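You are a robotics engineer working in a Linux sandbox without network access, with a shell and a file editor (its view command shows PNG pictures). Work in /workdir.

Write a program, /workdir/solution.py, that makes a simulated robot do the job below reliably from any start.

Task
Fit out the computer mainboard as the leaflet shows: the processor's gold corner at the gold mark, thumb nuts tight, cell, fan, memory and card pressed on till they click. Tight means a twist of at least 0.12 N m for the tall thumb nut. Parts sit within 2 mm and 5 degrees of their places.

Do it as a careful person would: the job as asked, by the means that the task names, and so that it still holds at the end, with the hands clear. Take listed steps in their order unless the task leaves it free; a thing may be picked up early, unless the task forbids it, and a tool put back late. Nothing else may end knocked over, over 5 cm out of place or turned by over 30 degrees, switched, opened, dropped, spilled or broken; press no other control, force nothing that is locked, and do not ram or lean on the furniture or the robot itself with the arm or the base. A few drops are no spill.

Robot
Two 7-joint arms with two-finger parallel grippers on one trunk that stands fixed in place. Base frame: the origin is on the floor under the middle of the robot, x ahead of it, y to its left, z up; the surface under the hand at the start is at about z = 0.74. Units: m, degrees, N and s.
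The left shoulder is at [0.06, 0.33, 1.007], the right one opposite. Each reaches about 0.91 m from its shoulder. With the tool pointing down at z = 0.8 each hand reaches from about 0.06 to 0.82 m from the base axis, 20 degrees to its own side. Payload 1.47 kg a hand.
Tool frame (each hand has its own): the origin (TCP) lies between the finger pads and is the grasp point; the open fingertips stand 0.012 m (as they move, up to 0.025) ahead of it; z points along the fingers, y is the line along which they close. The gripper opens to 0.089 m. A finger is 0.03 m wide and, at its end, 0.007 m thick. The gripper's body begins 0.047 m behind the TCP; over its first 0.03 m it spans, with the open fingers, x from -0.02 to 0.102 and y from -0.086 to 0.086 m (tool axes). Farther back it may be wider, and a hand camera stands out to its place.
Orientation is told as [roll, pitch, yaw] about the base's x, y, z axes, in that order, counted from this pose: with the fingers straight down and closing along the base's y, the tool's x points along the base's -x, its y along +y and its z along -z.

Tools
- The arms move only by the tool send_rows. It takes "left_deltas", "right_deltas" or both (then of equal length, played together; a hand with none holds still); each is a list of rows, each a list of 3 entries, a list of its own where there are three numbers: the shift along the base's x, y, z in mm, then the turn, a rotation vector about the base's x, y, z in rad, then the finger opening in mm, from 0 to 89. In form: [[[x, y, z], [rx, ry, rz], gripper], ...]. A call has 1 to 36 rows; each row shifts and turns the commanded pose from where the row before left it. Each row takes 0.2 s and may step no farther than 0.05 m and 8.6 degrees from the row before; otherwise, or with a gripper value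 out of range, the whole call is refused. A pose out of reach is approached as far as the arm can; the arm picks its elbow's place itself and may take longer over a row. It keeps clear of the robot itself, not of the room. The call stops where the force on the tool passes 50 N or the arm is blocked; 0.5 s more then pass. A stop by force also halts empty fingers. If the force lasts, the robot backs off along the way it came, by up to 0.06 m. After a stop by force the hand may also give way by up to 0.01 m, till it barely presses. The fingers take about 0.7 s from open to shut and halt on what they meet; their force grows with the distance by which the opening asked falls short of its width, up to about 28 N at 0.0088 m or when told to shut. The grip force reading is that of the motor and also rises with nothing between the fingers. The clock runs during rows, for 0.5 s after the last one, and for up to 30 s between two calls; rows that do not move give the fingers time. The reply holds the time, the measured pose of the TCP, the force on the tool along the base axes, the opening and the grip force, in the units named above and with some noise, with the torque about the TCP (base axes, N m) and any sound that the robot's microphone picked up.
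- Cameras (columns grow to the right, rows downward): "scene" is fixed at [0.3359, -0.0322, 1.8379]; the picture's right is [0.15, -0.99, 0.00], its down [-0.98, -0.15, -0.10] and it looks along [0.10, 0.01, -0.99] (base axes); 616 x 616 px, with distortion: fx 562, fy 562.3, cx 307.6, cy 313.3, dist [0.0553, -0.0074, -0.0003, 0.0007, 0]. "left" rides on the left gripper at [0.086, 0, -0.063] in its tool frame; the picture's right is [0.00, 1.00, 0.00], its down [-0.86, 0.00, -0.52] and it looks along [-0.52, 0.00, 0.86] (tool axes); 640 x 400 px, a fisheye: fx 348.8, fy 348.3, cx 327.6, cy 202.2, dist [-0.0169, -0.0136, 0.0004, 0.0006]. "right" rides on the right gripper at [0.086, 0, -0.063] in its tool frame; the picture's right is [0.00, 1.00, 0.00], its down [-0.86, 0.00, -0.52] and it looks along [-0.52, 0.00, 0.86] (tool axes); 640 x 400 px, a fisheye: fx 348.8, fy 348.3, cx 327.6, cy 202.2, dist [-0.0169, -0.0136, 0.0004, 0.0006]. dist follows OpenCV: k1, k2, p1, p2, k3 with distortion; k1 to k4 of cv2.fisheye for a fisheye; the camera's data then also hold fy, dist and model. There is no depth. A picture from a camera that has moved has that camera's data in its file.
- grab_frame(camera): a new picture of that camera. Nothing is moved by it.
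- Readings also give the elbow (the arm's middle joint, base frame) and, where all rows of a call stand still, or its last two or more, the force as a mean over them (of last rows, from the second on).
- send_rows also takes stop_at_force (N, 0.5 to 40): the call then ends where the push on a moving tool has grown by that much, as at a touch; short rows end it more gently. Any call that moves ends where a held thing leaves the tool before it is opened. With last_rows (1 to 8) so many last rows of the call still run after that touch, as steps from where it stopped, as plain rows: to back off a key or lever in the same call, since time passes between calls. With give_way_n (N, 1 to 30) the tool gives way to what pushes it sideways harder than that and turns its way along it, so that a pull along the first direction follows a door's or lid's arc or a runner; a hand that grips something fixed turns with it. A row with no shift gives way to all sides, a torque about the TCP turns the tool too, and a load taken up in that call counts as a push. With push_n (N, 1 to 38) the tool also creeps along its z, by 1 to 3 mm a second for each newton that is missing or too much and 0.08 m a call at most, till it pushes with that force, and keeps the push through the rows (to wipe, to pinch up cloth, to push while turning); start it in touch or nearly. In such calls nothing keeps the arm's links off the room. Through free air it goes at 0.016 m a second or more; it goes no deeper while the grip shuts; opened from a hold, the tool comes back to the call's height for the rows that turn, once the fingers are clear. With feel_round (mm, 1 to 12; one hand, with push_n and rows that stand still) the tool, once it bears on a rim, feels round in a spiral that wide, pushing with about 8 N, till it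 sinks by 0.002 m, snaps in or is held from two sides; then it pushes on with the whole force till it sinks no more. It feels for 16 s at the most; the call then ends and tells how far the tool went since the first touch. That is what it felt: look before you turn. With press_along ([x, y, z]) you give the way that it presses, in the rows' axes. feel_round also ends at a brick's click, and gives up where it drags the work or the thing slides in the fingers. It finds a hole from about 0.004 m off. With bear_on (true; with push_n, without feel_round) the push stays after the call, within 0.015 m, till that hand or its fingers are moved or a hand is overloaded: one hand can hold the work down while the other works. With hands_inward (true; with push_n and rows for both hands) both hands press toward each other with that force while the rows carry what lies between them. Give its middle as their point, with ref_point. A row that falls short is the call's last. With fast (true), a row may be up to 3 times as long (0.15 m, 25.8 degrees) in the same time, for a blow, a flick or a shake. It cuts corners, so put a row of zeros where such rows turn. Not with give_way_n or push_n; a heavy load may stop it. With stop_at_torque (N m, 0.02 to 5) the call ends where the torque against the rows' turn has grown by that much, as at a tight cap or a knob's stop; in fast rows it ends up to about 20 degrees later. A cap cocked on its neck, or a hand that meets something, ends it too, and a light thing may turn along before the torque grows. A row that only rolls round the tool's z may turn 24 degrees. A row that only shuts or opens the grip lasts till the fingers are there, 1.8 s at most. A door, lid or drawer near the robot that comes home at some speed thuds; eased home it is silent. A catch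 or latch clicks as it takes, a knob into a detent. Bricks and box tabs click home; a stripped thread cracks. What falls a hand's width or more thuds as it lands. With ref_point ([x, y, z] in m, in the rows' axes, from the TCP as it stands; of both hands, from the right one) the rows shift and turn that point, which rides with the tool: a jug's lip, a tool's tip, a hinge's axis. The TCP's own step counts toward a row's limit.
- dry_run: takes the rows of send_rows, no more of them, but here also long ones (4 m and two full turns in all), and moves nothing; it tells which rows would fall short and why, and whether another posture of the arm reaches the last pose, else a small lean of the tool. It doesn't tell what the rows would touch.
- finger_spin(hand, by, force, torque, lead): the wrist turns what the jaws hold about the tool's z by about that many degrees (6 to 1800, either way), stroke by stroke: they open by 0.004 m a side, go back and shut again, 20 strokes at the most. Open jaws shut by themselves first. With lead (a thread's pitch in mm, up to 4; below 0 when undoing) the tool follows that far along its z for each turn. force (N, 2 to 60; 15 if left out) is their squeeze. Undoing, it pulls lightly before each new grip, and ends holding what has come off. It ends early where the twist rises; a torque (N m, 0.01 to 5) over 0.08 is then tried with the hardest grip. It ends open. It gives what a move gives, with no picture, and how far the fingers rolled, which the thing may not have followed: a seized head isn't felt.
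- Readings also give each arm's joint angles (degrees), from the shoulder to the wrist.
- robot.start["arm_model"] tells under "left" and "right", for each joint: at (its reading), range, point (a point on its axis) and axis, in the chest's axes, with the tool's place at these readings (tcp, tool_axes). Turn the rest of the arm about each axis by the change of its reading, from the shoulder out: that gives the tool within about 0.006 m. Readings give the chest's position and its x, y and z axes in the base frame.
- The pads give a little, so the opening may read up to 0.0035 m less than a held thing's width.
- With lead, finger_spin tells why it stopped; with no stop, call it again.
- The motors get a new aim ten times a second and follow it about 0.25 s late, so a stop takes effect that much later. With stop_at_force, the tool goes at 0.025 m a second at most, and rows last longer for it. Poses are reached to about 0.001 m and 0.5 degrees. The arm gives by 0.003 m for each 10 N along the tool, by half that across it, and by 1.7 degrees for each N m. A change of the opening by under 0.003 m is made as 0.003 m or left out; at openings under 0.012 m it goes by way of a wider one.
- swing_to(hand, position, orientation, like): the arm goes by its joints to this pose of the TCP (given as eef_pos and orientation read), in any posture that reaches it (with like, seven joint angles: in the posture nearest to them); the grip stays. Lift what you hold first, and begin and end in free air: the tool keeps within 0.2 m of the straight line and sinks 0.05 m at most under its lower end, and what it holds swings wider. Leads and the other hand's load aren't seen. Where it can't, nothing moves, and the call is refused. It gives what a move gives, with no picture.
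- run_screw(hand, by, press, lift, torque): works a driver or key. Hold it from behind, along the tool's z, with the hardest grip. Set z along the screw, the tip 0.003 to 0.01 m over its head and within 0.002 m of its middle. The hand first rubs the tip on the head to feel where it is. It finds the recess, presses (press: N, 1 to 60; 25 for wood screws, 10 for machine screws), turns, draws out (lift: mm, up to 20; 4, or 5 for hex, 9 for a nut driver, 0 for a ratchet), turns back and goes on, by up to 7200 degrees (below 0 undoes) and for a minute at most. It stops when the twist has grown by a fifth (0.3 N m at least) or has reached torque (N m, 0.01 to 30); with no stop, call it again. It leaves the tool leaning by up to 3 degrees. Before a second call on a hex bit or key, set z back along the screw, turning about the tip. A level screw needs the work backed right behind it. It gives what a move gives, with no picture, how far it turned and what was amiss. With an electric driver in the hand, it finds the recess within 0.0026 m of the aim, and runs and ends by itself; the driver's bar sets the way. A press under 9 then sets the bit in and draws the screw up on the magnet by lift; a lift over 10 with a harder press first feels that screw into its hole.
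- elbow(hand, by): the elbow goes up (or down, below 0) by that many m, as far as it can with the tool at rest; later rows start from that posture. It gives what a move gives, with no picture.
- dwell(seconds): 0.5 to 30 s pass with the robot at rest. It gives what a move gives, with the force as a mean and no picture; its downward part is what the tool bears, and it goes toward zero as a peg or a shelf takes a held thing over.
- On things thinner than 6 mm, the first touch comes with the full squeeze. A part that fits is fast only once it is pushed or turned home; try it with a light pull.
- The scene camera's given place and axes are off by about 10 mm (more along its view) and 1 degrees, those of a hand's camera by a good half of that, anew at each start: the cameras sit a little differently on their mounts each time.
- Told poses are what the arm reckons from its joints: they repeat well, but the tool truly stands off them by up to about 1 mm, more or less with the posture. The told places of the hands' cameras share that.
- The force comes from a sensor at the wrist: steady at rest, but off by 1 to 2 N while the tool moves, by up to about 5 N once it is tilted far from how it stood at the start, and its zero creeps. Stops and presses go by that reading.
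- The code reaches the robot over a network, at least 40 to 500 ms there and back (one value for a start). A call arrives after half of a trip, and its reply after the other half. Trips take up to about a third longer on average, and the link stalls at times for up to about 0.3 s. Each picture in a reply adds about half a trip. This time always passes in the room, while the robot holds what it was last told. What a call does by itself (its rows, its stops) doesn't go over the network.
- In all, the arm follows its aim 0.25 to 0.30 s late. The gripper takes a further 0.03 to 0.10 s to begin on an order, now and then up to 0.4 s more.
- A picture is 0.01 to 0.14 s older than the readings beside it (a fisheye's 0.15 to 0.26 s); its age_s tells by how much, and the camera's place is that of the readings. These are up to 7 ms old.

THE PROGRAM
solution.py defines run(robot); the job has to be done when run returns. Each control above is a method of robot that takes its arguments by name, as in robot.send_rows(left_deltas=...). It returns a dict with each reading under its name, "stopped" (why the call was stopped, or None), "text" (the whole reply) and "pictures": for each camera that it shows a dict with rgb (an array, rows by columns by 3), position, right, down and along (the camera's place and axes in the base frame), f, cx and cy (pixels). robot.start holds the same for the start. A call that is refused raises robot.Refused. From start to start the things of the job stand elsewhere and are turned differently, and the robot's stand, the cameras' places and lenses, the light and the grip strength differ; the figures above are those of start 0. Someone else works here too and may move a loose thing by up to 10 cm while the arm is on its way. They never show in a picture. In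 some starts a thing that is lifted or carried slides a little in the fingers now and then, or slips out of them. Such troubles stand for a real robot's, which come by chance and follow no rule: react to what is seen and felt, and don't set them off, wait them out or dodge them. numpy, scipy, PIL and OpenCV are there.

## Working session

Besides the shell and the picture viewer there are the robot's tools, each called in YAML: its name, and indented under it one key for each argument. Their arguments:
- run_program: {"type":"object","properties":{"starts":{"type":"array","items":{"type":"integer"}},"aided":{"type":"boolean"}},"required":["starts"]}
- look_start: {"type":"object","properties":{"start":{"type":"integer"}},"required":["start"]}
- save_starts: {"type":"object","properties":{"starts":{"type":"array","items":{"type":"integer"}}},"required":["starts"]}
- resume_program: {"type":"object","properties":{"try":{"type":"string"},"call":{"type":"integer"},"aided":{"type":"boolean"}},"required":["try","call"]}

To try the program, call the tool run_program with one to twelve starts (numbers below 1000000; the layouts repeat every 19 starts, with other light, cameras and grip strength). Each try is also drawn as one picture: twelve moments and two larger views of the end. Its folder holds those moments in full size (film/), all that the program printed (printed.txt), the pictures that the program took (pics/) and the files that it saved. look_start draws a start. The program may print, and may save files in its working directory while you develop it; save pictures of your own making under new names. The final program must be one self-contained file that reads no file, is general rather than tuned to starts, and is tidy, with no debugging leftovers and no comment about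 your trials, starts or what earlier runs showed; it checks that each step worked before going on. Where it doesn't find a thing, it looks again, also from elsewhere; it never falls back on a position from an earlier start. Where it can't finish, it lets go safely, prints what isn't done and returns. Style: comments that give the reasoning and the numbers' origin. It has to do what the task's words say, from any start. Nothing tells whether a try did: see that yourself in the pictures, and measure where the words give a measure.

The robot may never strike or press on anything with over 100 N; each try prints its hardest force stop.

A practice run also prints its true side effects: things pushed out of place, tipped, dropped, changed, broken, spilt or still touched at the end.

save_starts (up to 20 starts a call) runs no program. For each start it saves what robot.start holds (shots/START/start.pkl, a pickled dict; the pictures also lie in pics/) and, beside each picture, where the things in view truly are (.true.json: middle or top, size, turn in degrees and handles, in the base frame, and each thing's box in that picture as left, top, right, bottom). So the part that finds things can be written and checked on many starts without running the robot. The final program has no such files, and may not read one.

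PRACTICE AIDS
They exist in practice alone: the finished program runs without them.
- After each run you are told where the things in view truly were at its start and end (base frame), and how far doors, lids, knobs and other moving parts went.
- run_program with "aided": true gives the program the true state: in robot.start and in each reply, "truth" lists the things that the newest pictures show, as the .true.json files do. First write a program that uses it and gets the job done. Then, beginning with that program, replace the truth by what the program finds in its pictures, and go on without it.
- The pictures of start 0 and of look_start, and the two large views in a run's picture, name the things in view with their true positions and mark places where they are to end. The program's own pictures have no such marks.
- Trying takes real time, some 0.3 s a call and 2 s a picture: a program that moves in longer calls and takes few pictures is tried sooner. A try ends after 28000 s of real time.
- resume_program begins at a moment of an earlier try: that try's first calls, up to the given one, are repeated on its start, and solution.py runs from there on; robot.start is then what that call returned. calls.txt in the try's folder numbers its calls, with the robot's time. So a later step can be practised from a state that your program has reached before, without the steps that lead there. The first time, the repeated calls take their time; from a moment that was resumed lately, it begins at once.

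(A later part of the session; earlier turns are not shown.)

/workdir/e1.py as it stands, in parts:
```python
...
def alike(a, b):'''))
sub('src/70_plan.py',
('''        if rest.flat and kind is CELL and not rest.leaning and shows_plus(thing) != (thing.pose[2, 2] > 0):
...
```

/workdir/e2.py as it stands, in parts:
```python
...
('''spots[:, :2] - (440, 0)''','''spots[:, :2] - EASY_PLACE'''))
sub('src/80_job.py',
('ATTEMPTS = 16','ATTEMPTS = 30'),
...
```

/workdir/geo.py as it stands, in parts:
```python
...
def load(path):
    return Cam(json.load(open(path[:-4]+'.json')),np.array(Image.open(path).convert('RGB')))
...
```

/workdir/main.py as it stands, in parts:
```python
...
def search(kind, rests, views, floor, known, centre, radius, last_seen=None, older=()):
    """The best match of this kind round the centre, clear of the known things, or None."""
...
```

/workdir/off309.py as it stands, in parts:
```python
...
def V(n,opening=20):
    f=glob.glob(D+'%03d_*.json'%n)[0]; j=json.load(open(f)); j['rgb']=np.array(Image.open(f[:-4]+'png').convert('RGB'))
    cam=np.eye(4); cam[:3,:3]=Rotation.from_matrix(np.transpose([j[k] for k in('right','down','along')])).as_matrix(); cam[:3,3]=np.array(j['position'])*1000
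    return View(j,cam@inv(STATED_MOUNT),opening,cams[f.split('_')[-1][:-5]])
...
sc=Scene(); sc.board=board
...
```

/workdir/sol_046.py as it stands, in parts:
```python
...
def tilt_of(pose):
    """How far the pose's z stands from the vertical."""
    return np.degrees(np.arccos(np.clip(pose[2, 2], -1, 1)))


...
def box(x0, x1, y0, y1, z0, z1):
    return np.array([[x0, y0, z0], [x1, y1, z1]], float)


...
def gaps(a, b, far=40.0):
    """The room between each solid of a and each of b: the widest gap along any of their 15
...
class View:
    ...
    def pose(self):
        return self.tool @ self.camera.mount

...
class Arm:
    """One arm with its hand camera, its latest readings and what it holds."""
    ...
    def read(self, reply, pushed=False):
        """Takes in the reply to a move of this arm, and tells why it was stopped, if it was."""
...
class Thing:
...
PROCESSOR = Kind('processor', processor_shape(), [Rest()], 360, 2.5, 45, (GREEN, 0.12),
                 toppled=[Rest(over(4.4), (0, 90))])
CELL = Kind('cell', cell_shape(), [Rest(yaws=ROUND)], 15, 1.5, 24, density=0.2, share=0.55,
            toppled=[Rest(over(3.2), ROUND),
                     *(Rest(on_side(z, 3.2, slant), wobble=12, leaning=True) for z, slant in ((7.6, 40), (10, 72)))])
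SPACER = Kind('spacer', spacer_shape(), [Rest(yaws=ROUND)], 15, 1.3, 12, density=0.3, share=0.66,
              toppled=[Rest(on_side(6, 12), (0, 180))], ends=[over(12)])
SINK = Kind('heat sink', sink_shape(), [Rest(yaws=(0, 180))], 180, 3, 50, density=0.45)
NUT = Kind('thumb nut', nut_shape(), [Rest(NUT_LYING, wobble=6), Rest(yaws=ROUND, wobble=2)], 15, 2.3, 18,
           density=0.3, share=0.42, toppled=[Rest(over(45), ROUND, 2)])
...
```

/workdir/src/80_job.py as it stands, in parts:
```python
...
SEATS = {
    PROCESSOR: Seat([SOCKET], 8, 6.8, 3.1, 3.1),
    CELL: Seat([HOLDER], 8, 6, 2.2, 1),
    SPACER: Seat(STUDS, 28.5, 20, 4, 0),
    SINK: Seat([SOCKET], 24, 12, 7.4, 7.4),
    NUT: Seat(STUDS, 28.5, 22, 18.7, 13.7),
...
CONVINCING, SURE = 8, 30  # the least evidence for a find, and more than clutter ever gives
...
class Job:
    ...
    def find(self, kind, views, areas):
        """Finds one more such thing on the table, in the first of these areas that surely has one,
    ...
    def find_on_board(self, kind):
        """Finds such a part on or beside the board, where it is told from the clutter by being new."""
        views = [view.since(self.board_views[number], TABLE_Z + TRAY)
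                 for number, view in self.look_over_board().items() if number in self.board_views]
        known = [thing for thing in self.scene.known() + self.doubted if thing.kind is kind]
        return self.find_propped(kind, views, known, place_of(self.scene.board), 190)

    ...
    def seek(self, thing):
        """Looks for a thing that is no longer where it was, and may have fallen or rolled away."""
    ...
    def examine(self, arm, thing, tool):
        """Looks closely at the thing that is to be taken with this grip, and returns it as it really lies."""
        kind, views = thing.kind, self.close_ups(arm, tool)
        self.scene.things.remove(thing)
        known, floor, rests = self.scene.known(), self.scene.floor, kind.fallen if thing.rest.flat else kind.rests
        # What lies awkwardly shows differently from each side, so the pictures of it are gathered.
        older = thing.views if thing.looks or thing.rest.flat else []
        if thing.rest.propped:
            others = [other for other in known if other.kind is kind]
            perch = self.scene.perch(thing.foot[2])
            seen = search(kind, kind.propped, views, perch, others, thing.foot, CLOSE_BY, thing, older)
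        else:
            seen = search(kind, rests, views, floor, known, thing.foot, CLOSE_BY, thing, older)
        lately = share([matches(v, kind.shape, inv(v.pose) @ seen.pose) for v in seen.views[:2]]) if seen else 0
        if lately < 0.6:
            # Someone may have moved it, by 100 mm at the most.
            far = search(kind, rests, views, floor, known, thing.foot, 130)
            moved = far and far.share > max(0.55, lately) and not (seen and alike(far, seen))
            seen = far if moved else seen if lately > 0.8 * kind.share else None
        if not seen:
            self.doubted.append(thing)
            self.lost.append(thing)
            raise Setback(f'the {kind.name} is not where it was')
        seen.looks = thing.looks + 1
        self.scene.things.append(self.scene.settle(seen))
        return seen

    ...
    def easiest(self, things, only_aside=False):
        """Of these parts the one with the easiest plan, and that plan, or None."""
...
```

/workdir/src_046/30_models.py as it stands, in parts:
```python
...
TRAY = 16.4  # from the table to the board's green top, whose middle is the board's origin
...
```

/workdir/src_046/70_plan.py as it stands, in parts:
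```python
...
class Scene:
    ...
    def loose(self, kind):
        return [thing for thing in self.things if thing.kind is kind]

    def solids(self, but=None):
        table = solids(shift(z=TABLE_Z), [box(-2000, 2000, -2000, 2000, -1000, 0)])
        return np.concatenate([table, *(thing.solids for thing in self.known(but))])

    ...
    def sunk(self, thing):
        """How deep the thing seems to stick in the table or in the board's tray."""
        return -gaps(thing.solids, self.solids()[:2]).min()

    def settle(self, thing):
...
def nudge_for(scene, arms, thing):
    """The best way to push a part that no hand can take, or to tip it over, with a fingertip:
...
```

View /workdir/v/t.png

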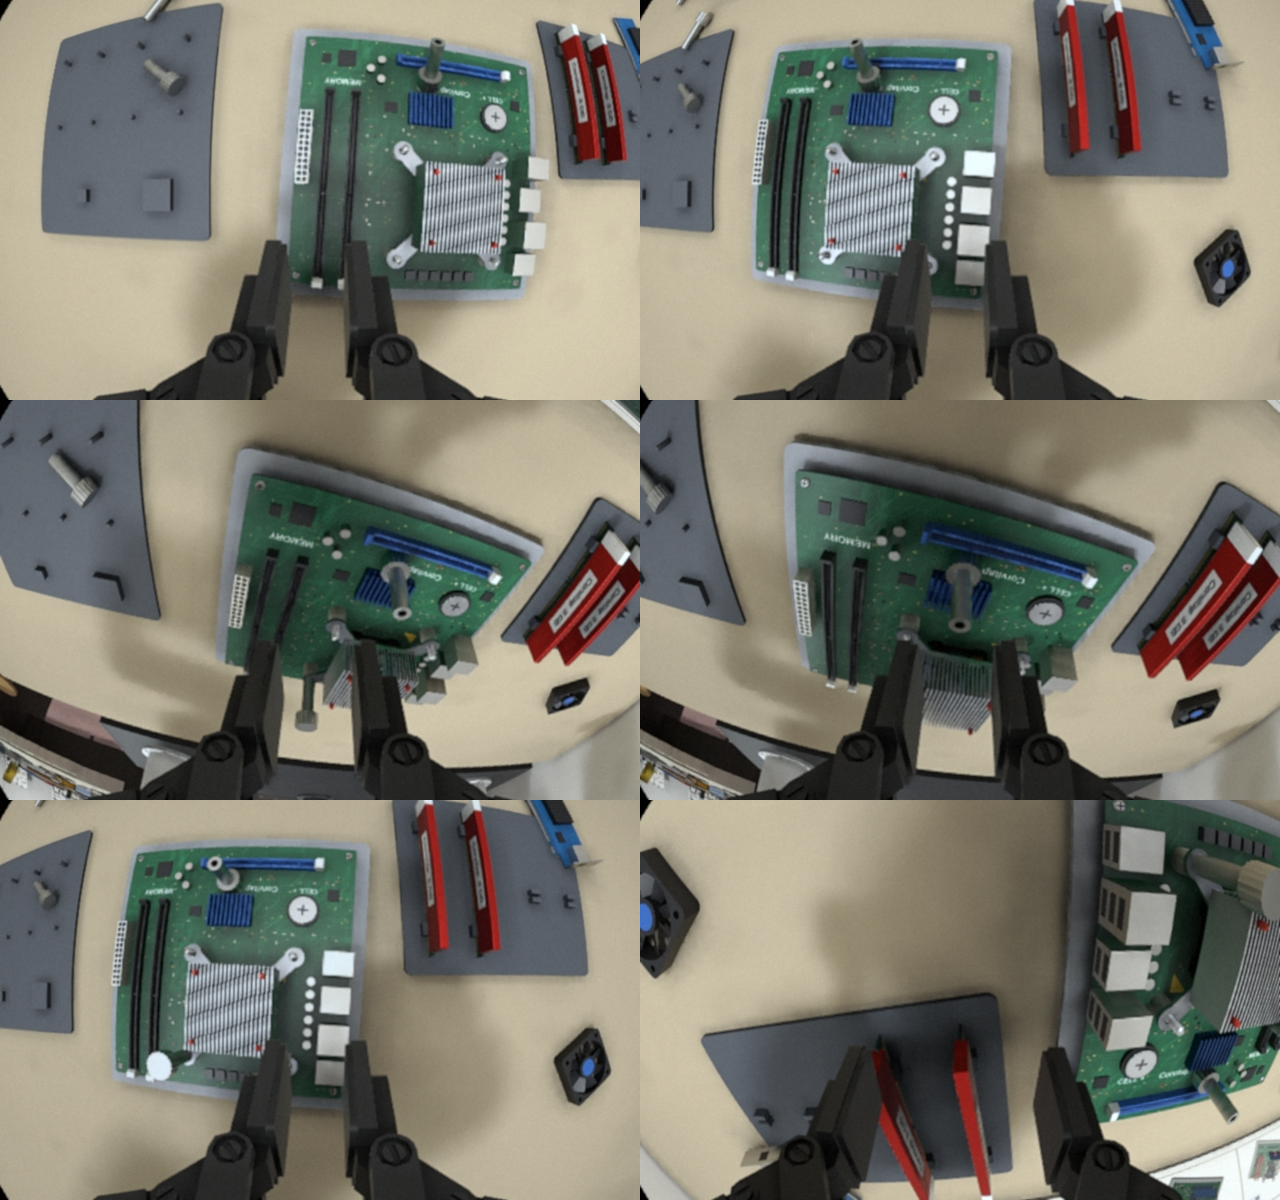

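```bash
cd /workdir && python3 - <<'EOF'
def sub(f,a,b):
    s=open(f).read(); assert s.count(a)==1,(f,a); open(f,'w').write(s.replace(a,b))
sub('src/80_job.py',"""        if not seen:
            self.doubted.append(thing)
""","""        if not seen:
            # What has fitted well was no false find. It may only have shifted, so it isn't blanked out.
            if thing.evidence < SURE or thing.share < 0.65:
                self.doubted.append(thing)
""")
sub('src/70_plan.py','''        """How deep the thing seems to stick in the table or in the board's tray."""
        return -gaps(thing.solids, self.solids()[:2]).min()
''','''        """How deep the thing seems to stick in the table, the board or its tray, whose rim lies 9 mm lower."""
        tiers = solids(self.board, [box(-96, 96, -96, 96, -TRAY, 0), box(-106, 106, -106, 106, -TRAY, -9)])
        return -gaps(thing.solids, np.concatenate([self.solids()[:1], tiers])).min()
''')
EOF
grep -n "106\|96" src/30_models.py | head; cat > off309h.py <<'EOF'
from off309 import *
import off309
KS={k.name:k for k in vars(main).values() if isinstance(k,Kind)}
d=pickle.load(open('runs/048_start309/dump1.pkl','rb'))
sc.things=[Thing(KS[n],p) for n,p in d['things'] if KS[n] not in (PROCESSOR,CELL,SPACER,SINK,NUT)]
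j=Job.__new__(Job); j.scene=sc; j.doubted=[]; j.lost=[]; j.upset=set(); j.free={k:list(s.places) for k,s in SEATS.items()}; j.free[NUT]=j.free[NUT][:1]
f=type('F',(),{})(); f.start=pickle.load(open(sorted(glob.glob('runs/04*/start.pkl'))[-1],'rb'))
j.arms=l,r=Arm(f,'left'),Arm(f,'right'); l.partner,r.partner=r,l
def show(t,ts): print(t,[(x.middle,round(tilt_of(x.pose)),round(x.share,2),round(x.evidence)) for x in ts],flush=True)
def at(*ns): j.looks=lambda *a,**k:{i:V(n) for i,n in enumerate(ns)}
j.board_views={i:V(n) for i,n in enumerate((353,356,359))}
at(375,378,381); j.find_on_board(NUT); show('first',sc.loose(NUT))
j.close_ups=lambda *a:[V(511,42),V(513,42)]
for k in range(2):
    try: show('examined',[j.examine(l,sc.loose(NUT)[0],None)]); break
    except Setback as e: print(e,'doubted',len(j.doubted)); at(516,519,522); j.seek(j.lost.pop()); show('again',sc.loose(NUT))
b=j.easiest(sc.loose(NUT)); print('plan',b and (b[1].arm.name,b[1].cost,b[1].grip.use,bool(b[1].handover)))
# the processor on the rim
off309.D='runs/048_start309/pics/'
sc.mounted=[]; sc.things=[Thing(KS[n],p) for n,p in d['things']]
ns=sorted(int(os.path.basename(p).split('_')[0]) for p in glob.glob(off309.D+'*_left.json'))
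first=[n for n in ns if 100<n<149 and abs(V(n).pose[2,3]-1007)<4][-3:]; print(first)
j.board_views={i:V(n) for i,n in enumerate(first)}
at(149,152,155); print(j.find_on_board(PROCESSOR)); show('cpu',sc.loose(PROCESSOR)); print('sunk',[sc.sunk(t) for t in sc.loose(PROCESSOR)])
b=j.easiest(sc.loose(PROCESSOR)); print('plan',b and (b[1].arm.name,b[1].cost,b[1].grip.use,b[1].final)); print('nudge',bool(nudge_for(sc,j.arms,sc.loose(PROCESSOR)[0])))
EOF
timeout 100 python3 off309h.py; python3 build.py sol_049.py; diff sol_046.py sol_049.py
```

```text
16:    shape = Shape(box(-106, 106, -106, 106, -TRAY, 0), box(-95, -78, -12, 85, 0, 27), box(83, 94, -31, 23, 0, 12),
first [(array([653.01,  91.94, 780.36]), 157, np.float64(0.79), 80)]
examined [(array([646.22,  90.73, 779.13]), 180, np.float64(0.55), 79)]
plan ('left', np.float64(1.3299719859611392), 1, True)
[104, 107, 111]
True
cpu [(array([570.65, 213.9 , 749.27]), 14, np.float64(0.77), 243)]
sunk [np.float64(1.0585930165992607)]
plan ('left', np.float64(13.628279412944135), 0, True)
nudge True
unused: []
longest line 120 lines 2420 over 120: 0
1387,1388c1387,1389
<         """How deep the thing seems to stick in the table or in the board's tray."""
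<         return -gaps(thing.solids, self.solids()[:2]).min()
---
>         """How deep the thing seems to stick in the table, the board or its tray, whose rim lies 9 mm lower."""
>         tiers = solids(self.board, [box(-96, 96, -96, 96, -TRAY, 0), box(-106, 106, -106, 106, -TRAY, -9)])
>         return -gaps(thing.solids, np.concatenate([self.solids()[:1], tiers])).min()
1916c1917,1919
<             self.doubted.append(thing)
---
>             # What has fitted well was no false find. It may only have shifted, so it isn't blanked out.
>             if thing.evidence < SURE or thing.share < 0.65:
>                 self.doubted.append(thing)
```

```bash
cd /workdir && cp sol_049.py solution.py && python3 -c "import solution; print('ok')" && rm -rf src_049 && cp -r src src_049
```

```text
ok
```

run_program:
  starts: [328,306,308,311]

```text
start 328: the program ran to its end; ended at 2535 s after 1025 calls; force stops 0; side effects: none; picture: runs/049_start328/film.png
truly, at the start (base frame, m): computer mainboard middle [0.583, 0.095, 0.761], turned 86.0 degrees; processor middle [0.56, 0.305, 0.753], turned -90.0 degrees; finned heat sink middle [0.38, -0.037, 0.759], turned -39.0 degrees; nylon spacer middle [0.497, 0.241, 0.746], turned 135.0 degrees; nylon spacer middle [0.592, 0.455, 0.75], turned -160.0 degrees; nylon spacer middle [0.494, 0.392, 0.746], turned -54.0 degrees; nylon spacer middle [0.396, 0.262, 0.746], turned 52.0 degrees; coin cell middle [0.56, 0.39, 0.753], turned -90.0 degrees; tall thumb nut middle [0.821, 0.373, 0.747], turned 72.0 degrees; tall thumb nut middle [0.743, 0.323, 0.749], turned 149.0 degrees; tall thumb nut middle [0.663, 0.306, 0.752], turned 54.0 degrees; tall thumb nut middle [0.754, 0.201, 0.748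], turned -47.0 degrees; square fan middle [0.494, -0.227, 0.747], turned -58.0 degrees; memory stick middle [0.656, -0.062, 0.761], turned -89.0 degrees; memory stick middle [0.657, -0.104, 0.761], turned -89.0 degrees; network card middle [0.738, -0.22, 0.751], turned 16.0 degrees
truly, at the end (base frame, m): computer mainboard middle [0.583, 0.095, 0.761], turned 86.0 degrees; processor middle [0.55, 0.079, 0.762], turned 86.0 degrees; finned heat sink middle [0.34, -0.14, 0.759], turned 180.0 degrees; nylon spacer middle [0.515, 0.12, 0.762], turned -161.0 degrees; nylon spacer middle [0.574, 0.2, 0.754], turned 152.0 degrees; nylon spacer middle [0.585, 0.04, 0.762], turned 166.0 degrees; nylon spacer middle [0.59, 0.114, 0.762], turned -16.0 degrees; coin cell middle [0.621, 0.034, 0.759], turned 176.0 degrees; tall thumb nut middle [0.821, 0.373, 0.747], turned 72.0 degrees; tall thumb nut middle [0.743, 0.323, 0.749], turned -125.0 degrees; tall thumb nut middle [0.662, 0.307, 0.751], turned 119.0 degrees; tall thumb nut middle [0.754, 0.201, 0.748], turned -47.0 degrees; square fan middle [0.494, -0.227, 0.747], turned -58.0 degrees; memory stick middle [0.655, -0.063, 0.761], turned -89.0 degrees; memory stick middle [0.656, -0.105, 0.761], turned -89.0 degrees; network card middle [0.372, 0.118, 0.748], turned 0.0 degrees
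the spacer has slipped out of the fingers; trying again
the spacer is not where it was; trying again
the spacer is not where it was; trying again
the spacer is not where it was; trying again
the fingers did not get hold of the spacer; trying again
the spacer is not where it was; trying again
the fingers did not get hold of the spacer; trying again
the spacer is not where it was; trying again
the spacer is not where it was; trying again
the spacer is not where it was; trying again
the spacer is not where it was; trying again
the spacer is not where it was; trying again
the spacer is not where it was; trying again
the card is not where it was; trying again
the spacer is not where it was; trying again
the spacer lies otherwise than it seemed; trying again
the spacer is not where it was; trying again
the fingers did not get hold of the spacer; trying again
the spacer is not where it was; trying again
the spacer is not where it was; trying again
the spacer lies otherwise than it seemed; trying again
the fingers did not get hold of the spacer; trying again
the spacer is not where it was; trying again
the spacer is not where it was; trying again
the spacer is not where it was; trying again
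the spacer lies otherwise than it seemed; trying again
the heat sink is not where it was; trying again
the spacer is not where it was; trying again
the heat sink is not where it was; trying again
Stopped, as the spacer could not be fitted. Not done: 1 x spacer, 1 x heat sink, 4 x thumb nut, 1 x fan, 2 x memory stick, 1 x card

start 306: the program ran to its end; ended at 2381 s after 1329 calls; force stops 0; side effects: none; picture: runs/049_start306/film.png
truly, at the start (base frame, m): computer mainboard middle [0.683, 0.025, 0.761], turned -96.0 degrees; processor middle [0.61, 0.205, 0.753], turned -90.0 degrees; finned heat sink middle [0.492, -0.107, 0.759], turned -65.0 degrees; nylon spacer middle [0.537, 0.298, 0.746], turned 118.0 degrees; nylon spacer middle [0.707, 0.18, 0.75], turned -42.0 degrees; nylon spacer middle [0.512, 0.179, 0.746], turned 74.0 degrees; nylon spacer middle [0.496, 0.04, 0.746], turned -16.0 degrees; coin cell middle [0.61, 0.29, 0.753], turned -90.0 degrees; tall thumb nut middle [0.719, 0.353, 0.752], turned -178.0 degrees; tall thumb nut middle [0.723, 0.276, 0.752], turned 45.0 degrees; tall thumb nut middle [0.86, 0.257, 0.747], turned -80.0 degrees; tall thumb nut middle [0.751, 0.174, 0.752], turned -19.0 degrees; square fan middle [0.595, -0.421, 0.747], turned 11.0 degrees; memory stick middle [0.739, -0.134, 0.761], turned -92.0 degrees; memory stick middle [0.738, -0.176, 0.761], turned -92.0 degrees; network card middle [0.725, -0.344, 0.75], turned 20.0 degrees
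truly, at the end (base frame, m): computer mainboard middle [0.682, 0.025, 0.761], turned -96.0 degrees; finned heat sink middle [0.716, 0.039, 0.783], turned -97.0 degrees; nylon spacer middle [0.749, -0.002, 0.762], turned 105.0 degrees; nylon spacer middle [0.682, 0.08, 0.762], turned -117.0 degrees; nylon spacer middle [0.674, 0.006, 0.762], turned -28.0 degrees; coin cell middle [0.647, 0.087, 0.759], turned 86.0 degrees; tall thumb nut middle [0.683, 0.08, 0.793], turned 159.0 degrees; tall thumb nut middle [0.757, 0.072, 0.793], turned -76.0 degrees; tall thumb nut middle [0.749, -0.002, 0.793], turned -142.0 degrees; tall thumb nut middle [0.675, 0.006, 0.793], turned 146.0 degrees; square fan middle [0.716, 0.039, 0.805], turned 84.0 degrees; memory stick middle [0.698, -0.032, 0.774], turned -97.0 degrees; memory stick middle [0.696, -0.051, 0.774], turned -96.0 degrees; network card middle [0.614, 0.062, 0.789], turned -96.0 degrees; peg rest middle [0.678, 0.259, 0.748], turned -90.0 degrees
the processor has slipped out of the fingers; trying again
the processor has slipped out of the fingers; trying again
the spacer has slipped out of the fingers; trying again
the thumb nut has slipped out of the fingers; trying again

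start 308: the program ran to its end; ended at 1980 s after 1161 calls; force stops 0; side effects: none; picture: runs/049_start308/film.png
truly, at the start (base frame, m): computer mainboard middle [0.618, 0.015, 0.761], turned -90.0 degrees; processor middle [0.525, 0.223, 0.753], turned -66.0 degrees; finned heat sink middle [0.503, -0.2, 0.759], turned -153.0 degrees; nylon spacer middle [0.756, -0.002, 0.746], turned -3.0 degrees; nylon spacer middle [0.633, 0.376, 0.75], turned -153.0 degrees; nylon spacer middle [0.649, 0.311, 0.75], turned 45.0 degrees; nylon spacer middle [0.474, 0.103, 0.746], turned -14.0 degrees; coin cell middle [0.489, 0.3, 0.753], turned -66.0 degrees; tall thumb nut middle [0.759, 0.37, 0.747], turned 37.0 degrees; tall thumb nut middle [0.797, 0.248, 0.748], turned 53.0 degrees; tall thumb nut middle [0.682, 0.322, 0.749], turned 145.0 degrees; tall thumb nut middle [0.673, 0.265, 0.752], turned -118.0 degrees; square fan middle [0.402, -0.313, 0.747], turned -34.0 degrees; memory stick middle [0.679, -0.155, 0.761], turned -96.0 degrees; memory stick middle [0.674, -0.197, 0.761], turned -96.0 degrees; network card middle [0.69, -0.301, 0.752], turned -110.0 degrees
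truly, at the end (base frame, m): computer mainboard middle [0.617, 0.015, 0.761], turned -90.0 degrees; finned heat sink middle [0.649, 0.033, 0.783], turned -90.0 degrees; nylon spacer middle [0.687, -0.005, 0.762], turned 114.0 degrees; nylon spacer middle [0.612, 0.071, 0.762], turned 112.0 degrees; nylon spacer middle [0.612, -0.005, 0.762], turned -63.0 degrees; coin cell middle [0.575, 0.073, 0.759], turned 173.0 degrees; tall thumb nut middle [0.612, 0.071, 0.793], turned -115.0 degrees; tall thumb nut middle [0.687, -0.004, 0.793], turned -73.0 degrees; tall thumb nut middle [0.612, -0.004, 0.793], turned 156.0 degrees; tall thumb nut middle [0.687, 0.071, 0.793], turned 170.0 degrees; square fan middle [0.649, 0.033, 0.805], turned -90.0 degrees; memory stick middle [0.639, -0.039, 0.774], turned -90.0 degrees; memory stick middle [0.639, -0.058, 0.774], turned -90.0 degrees; network card middle [0.546, 0.045, 0.789], turned -90.0 degrees; peg rest middle [0.564, 0.301, 0.748], turned -66.0 degrees; card rest middle [0.671, -0.229, 0.746], turned -96.0 degrees
the fingers did not get hold of the thumb nut; trying again
the thumb nut lies otherwise than it seemed; trying again
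the thumb nut is not where it was; trying again
the thumb nut has slipped out of the fingers; trying again
the memory stick lies otherwise than it seemed; trying again

start 311: the program ran to its end; ended at 1898 s after 1107 calls; force stops 0; side effects: none; picture: runs/049_start311/film.png
truly, at the start (base frame, m): computer mainboard middle [0.638, 0.003, 0.761], turned -84.0 degrees; processor middle [0.61, 0.205, 0.753], turned -90.0 degrees; finned heat sink middle [0.531, -0.218, 0.759], turned -87.0 degrees; nylon spacer middle [0.483, 0.157, 0.746], turned 26.0 degrees; nylon spacer middle [0.692, 0.333, 0.75], turned -157.0 degrees; nylon spacer middle [0.505, 0.261, 0.746], turned -119.0 degrees; nylon spacer middle [0.464, -0.042, 0.746], turned 53.0 degrees; coin cell middle [0.61, 0.29, 0.753], turned -90.0 degrees; tall thumb nut middle [0.594, 0.393, 0.747], turned 115.0 degrees; tall thumb nut middle [0.782, 0.267, 0.749], turned 127.0 degrees; tall thumb nut middle [0.731, 0.203, 0.752], turned -92.0 degrees; tall thumb nut middle [0.779, 0.163, 0.749], turned 164.0 degrees; square fan middle [0.408, -0.23, 0.747], turned 51.0 degrees; memory stick middle [0.733, -0.155, 0.761], turned -90.0 degrees; memory stick middle [0.733, -0.197, 0.761], turned -90.0 degrees; network card middle [0.758, -0.288, 0.752], turned -97.0 degrees
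truly, at the end (base frame, m): computer mainboard middle [0.638, 0.003, 0.761], turned -84.0 degrees; finned heat sink middle [0.668, 0.024, 0.783], turned -85.0 degrees; nylon spacer middle [0.635, -0.017, 0.762], turned -19.0 degrees; nylon spacer middle [0.628, 0.058, 0.762], turned 118.0 degrees; nylon spacer middle [0.709, -0.009, 0.762], turned 109.0 degrees; coin cell middle [0.591, 0.057, 0.759], turned 100.0 degrees; tall thumb nut middle [0.635, -0.017, 0.793], turned -129.0 degrees; tall thumb nut middle [0.709, -0.009, 0.793], turned -172.0 degrees; tall thumb nut middle [0.702, 0.065, 0.793], turned -168.0 degrees; tall thumb nut middle [0.627, 0.058, 0.793], turned 112.0 degrees; square fan middle [0.668, 0.024, 0.805], turned 96.0 degrees; memory stick middle [0.665, -0.048, 0.774], turned -84.0 degrees; memory stick middle [0.667, -0.067, 0.774], turned -84.0 degrees; network card middle [0.564, 0.026, 0.789], turned -84.0 degrees; peg rest middle [0.678, 0.26, 0.748], turned -90.0 degrees
the fingers did not get hold of the cell; trying again
```

```bash
cd /workdir && python3 - <<'EOF'
import json,glob,re,numpy as np,cv2
fs=sorted((int(re.search(r'pics/(\d+)_',f).group(1)),f) for f in glob.glob('runs/049_start328/pics/*.json') if 'true' not in f and 'scene' not in f)
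s=[];prev=None;tiles=[];P=np.array([0.574,0.2,0.754])
for n,f in fs:
    j=json.load(open(f)); p=np.array(j['position'])*1000; down=j['along'][2]<-0.995
    if n<200: continue
    if down and abs(p[2]-980)<4:
        if prev is not None and abs(prev[0]-p[0])<3 and abs(prev[1]-p[1]-100)<5: s.append(f'{n}:({p[0]+20:.0f},{p[1]+50:.0f})')
        prev=p
    elif down and abs(p[2]-1000)<4:
        if not s or s[-1]!='B': s.append('B')
    v=P-np.array(j['position']); c=np.array([v@j['right'],v@j['down'],v@j['along']]); r=np.hypot(c[0],c[1]); th=np.arctan2(r,c[2]); d=np.linalg.norm(v)
    u=j['cx']+j['f']*th*c[0]/r; w=j['cy']+j['f']*th*c[1]/r
    if 60<u<580 and 40<w<300 and d<0.28: tiles.append((n,f,u,w,d))
print(' '.join(s)); print([(t[0],round(float(t[4]),2)) for t in tiles])
out=[]
for n,f,u,w,d in [tiles[i] for i in np.linspace(0,len(tiles)-1,10).astype(int)]:
    k=int(349*0.03/d); t=cv2.resize(cv2.getRectSubPix(cv2.imread(f[:-4]+'png'),(2*k,2*k),(u,w)),(220,220),interpolation=cv2.INTER_CUBIC); cv2.putText(t,str(n),(4,16),0,0.55,(0,255,255),2); out.append(t)
cv2.imwrite('sp328.png',np.vstack([np.hstack(out[:5]),np.hstack(out[5:])]))
EOF
sed -i "s/^S={.*/S={'049_start306':(0.716,0.039,-96),'049_start308':(0.6495,0.0335,-90),'049_start311':(0.668,0.024,-84)}/; /^'047_start305'/d; /^A.append/d; /^cv2.imwrite/d" check46.py && echo "cv2.imwrite('end49.png',np.vstack([np.hstack([cv2.resize(a,(420,420)) for a in A]),np.hstack(B)]))" >> check46.py && python3 check46.py
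```

```text
B 263:(542,165) B 379:(647,-167) 391:(648,-166) 402:(648,-210) 418:(602,-112) B 491:(610,-62) B 536:(714,183) 548:(561,389) B 657:(646,-167) 668:(647,-166) B 731:(648,-212) 742:(648,-211) 754:(737,-220) 783:(380,121) 796:(741,-213) B 826:(647,-166) B 872:(405,107) 901:(379,15) B 923:(380,111) B 1000:(424,104) 1013:(380,16) 1033:(379,-37) B 1086:(397,-44)
[(249, 0.25), (260, 0.23), (263, 0.25), (267, 0.19), (269, 0.14), (278, 0.17), (282, 0.16), (290, 0.17), (320, 0.25), (346, 0.26), (424, 0.25), (477, 0.25), (509, 0.25), (524, 0.25), (539, 0.22), (548, 0.27), (551, 0.25), (599, 0.25), (625, 0.26), (673, 0.25), (806, 0.25), (840, 0.25), (855, 0.25), (906, 0.25), (926, 0.25), (973, 0.25), (987, 0.25), (1067, 0.25)]
```

View /workdir/sp328.png

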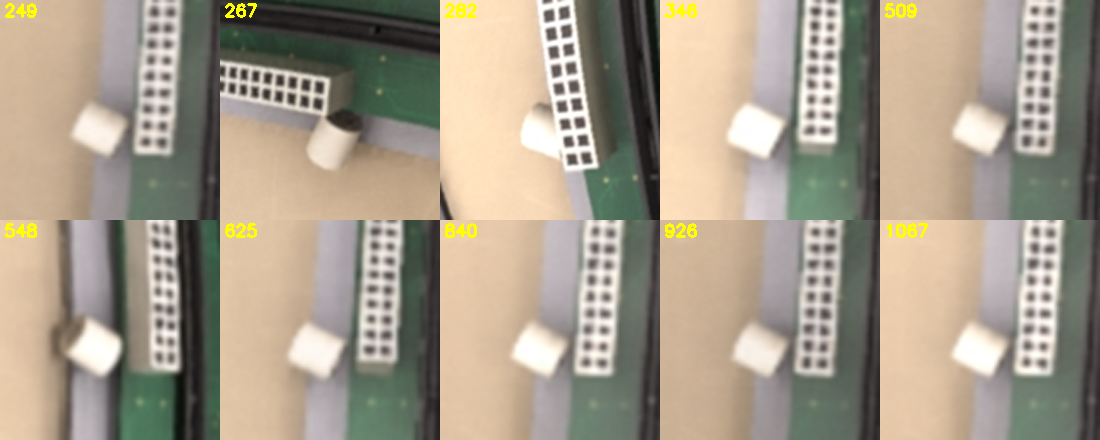

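View /workdir/end49.png

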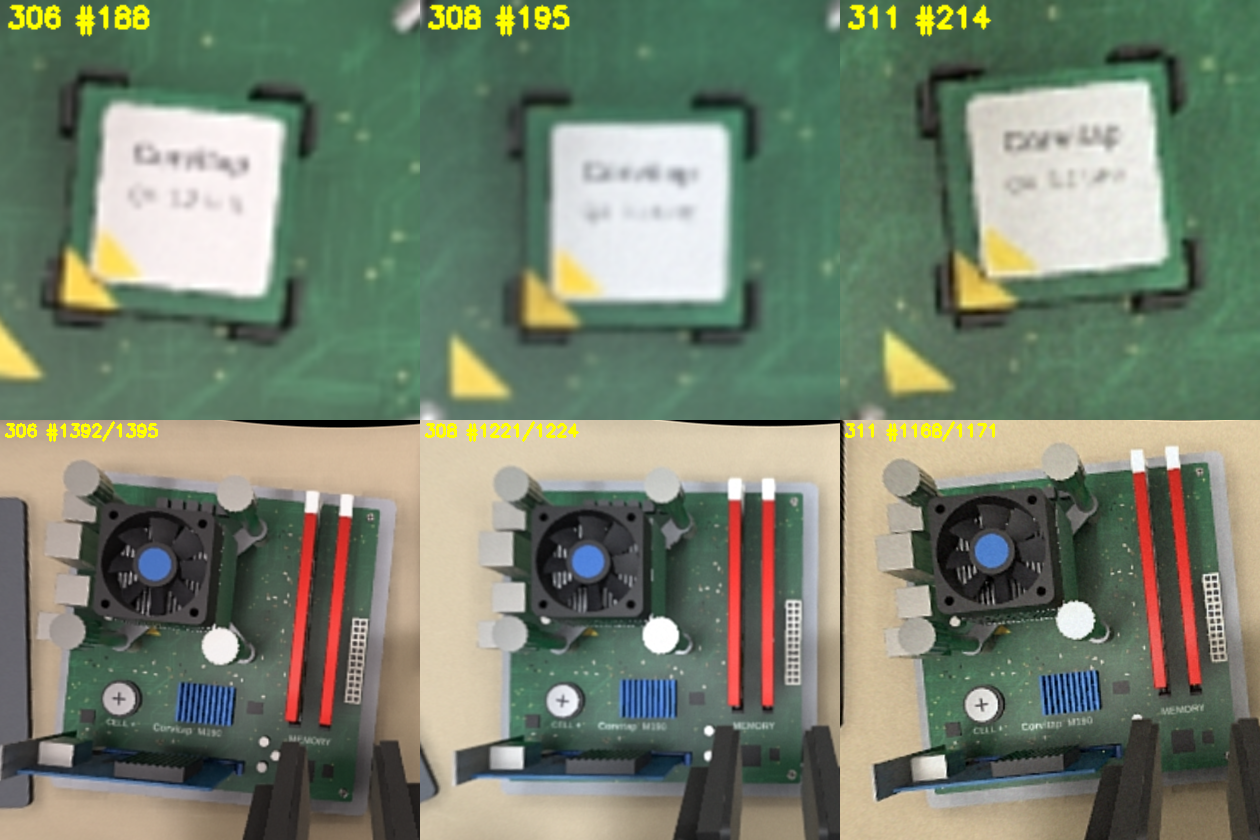

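run_program:
  starts: [313,315]

```text
start 313: the program ran to its end; ended at 1886 s after 1107 calls; force stops 0; side effects: none; picture: runs/050_start313/film.png
truly, at the start (base frame, m): computer mainboard middle [0.656, 0.104, 0.761], turned 84.0 degrees; processor middle [0.521, 0.297, 0.753], turned -84.0 degrees; finned heat sink middle [0.452, 0.184, 0.759], turned 0.0 degrees; nylon spacer middle [0.597, 0.494, 0.746], turned 96.0 degrees; nylon spacer middle [0.731, 0.37, 0.746], turned 139.0 degrees; nylon spacer middle [0.603, 0.368, 0.75], turned -83.0 degrees; nylon spacer middle [0.51, 0.413, 0.75], turned -130.0 degrees; coin cell middle [0.512, 0.382, 0.753], turned -84.0 degrees; tall thumb nut middle [0.666, 0.545, 0.747], turned 51.0 degrees; tall thumb nut middle [0.781, 0.376, 0.747], turned -67.0 degrees; tall thumb nut middle [0.653, 0.341, 0.766], turned 96.0 degrees; tall thumb nut middle [0.732, 0.334, 0.748], turned 179.0 degrees; square fan middle [0.551, -0.306, 0.747], turned -66.0 degrees; memory stick middle [0.688, -0.065, 0.761], turned -95.0 degrees; memory stick middle [0.684, -0.107, 0.761], turned -95.0 degrees; network card middle [0.754, -0.222, 0.751], turned 81.0 degrees
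truly, at the end (base frame, m): computer mainboard middle [0.656, 0.104, 0.761], turned 84.0 degrees; finned heat sink middle [0.622, 0.089, 0.783], turned 84.0 degrees; coin cell middle [0.691, 0.042, 0.759], turned 73.0 degrees; tall thumb nut middle [0.655, 0.048, 0.793], turned -150.0 degrees; tall thumb nut middle [0.663, 0.123, 0.793], turned 90.0 degrees; tall thumb nut middle [0.589, 0.131, 0.793], turned 22.0 degrees; tall thumb nut middle [0.58, 0.056, 0.793], turned -127.0 degrees; square fan middle [0.622, 0.089, 0.805], turned -7.0 degrees; memory stick middle [0.64, 0.16, 0.774], turned 83.0 degrees; memory stick middle [0.642, 0.179, 0.774], turned 84.0 degrees; network card middle [0.723, 0.067, 0.789], turned 84.0 degrees; peg rest middle [0.583, 0.358, 0.748], turned -84.0 degrees
the fingers did not get hold of the spacer; trying again

start 315: the program ran to its end; ended at 2299 s after 1137 calls; force stops 0; side effects: none; picture: runs/050_start315/film.png
truly, at the start (base frame, m): computer mainboard middle [0.618, 0.015, 0.761], turned -90.0 degrees; processor middle [0.56, 0.205, 0.753], turned -90.0 degrees; finned heat sink middle [0.429, -0.093, 0.759], turned -154.0 degrees; nylon spacer middle [0.446, 0.132, 0.746], turned -149.0 degrees; nylon spacer middle [0.472, 0.071, 0.746], turned -99.0 degrees; nylon spacer middle [0.705, 0.345, 0.75], turned 127.0 degrees; nylon spacer middle [0.763, 0.071, 0.746], turned -134.0 degrees; coin cell middle [0.56, 0.29, 0.753], turned -90.0 degrees; tall thumb nut middle [0.771, 0.333, 0.748], turned -174.0 degrees; tall thumb nut middle [0.696, 0.284, 0.766], turned 90.0 degrees; tall thumb nut middle [0.808, 0.274, 0.748], turned -113.0 degrees; tall thumb nut middle [0.762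, 0.12, 0.747], turned -113.0 degrees; square fan middle [0.447, -0.282, 0.747], turned -68.0 degrees; memory stick middle [0.613, -0.154, 0.761], turned -70.0 degrees; memory stick middle [0.627, -0.194, 0.761], turned -70.0 degrees; network card middle [0.69, -0.293, 0.752], turned -47.0 degrees
truly, at the end (base frame, m): computer mainboard middle [0.618, 0.015, 0.761], turned -90.0 degrees; finned heat sink middle [0.649, 0.033, 0.783], turned 90.0 degrees; nylon spacer middle [0.612, -0.004, 0.762], turned -134.0 degrees; nylon spacer middle [0.687, -0.005, 0.762], turned -79.0 degrees; nylon spacer middle [0.613, 0.071, 0.762], turned 1.0 degrees; coin cell middle [0.576, 0.073, 0.759], turned 110.0 degrees; tall thumb nut middle [0.612, 0.07, 0.793], turned 93.0 degrees; tall thumb nut middle [0.687, 0.07, 0.793], turned -25.0 degrees; tall thumb nut middle [0.687, -0.005, 0.793], turned -74.0 degrees; tall thumb nut middle [0.612, -0.005, 0.793], turned -144.0 degrees; square fan middle [0.649, 0.033, 0.805], turned 0.0 degrees; memory stick middle [0.64, -0.058, 0.774], turned -90.0 degrees; memory stick middle [0.64, -0.039, 0.774], turned -90.0 degrees; network card middle [0.546, 0.045, 0.789], turned -90.0 degrees; peg rest middle [0.628, 0.26, 0.748], turned -90.0 degrees; card rest middle [0.638, -0.224, 0.746], turned -70.0 degrees
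the processor has slipped out of the fingers; trying again
the spacer has slipped out of the fingers; trying again
the memory stick lies otherwise than it seemed; trying again
```

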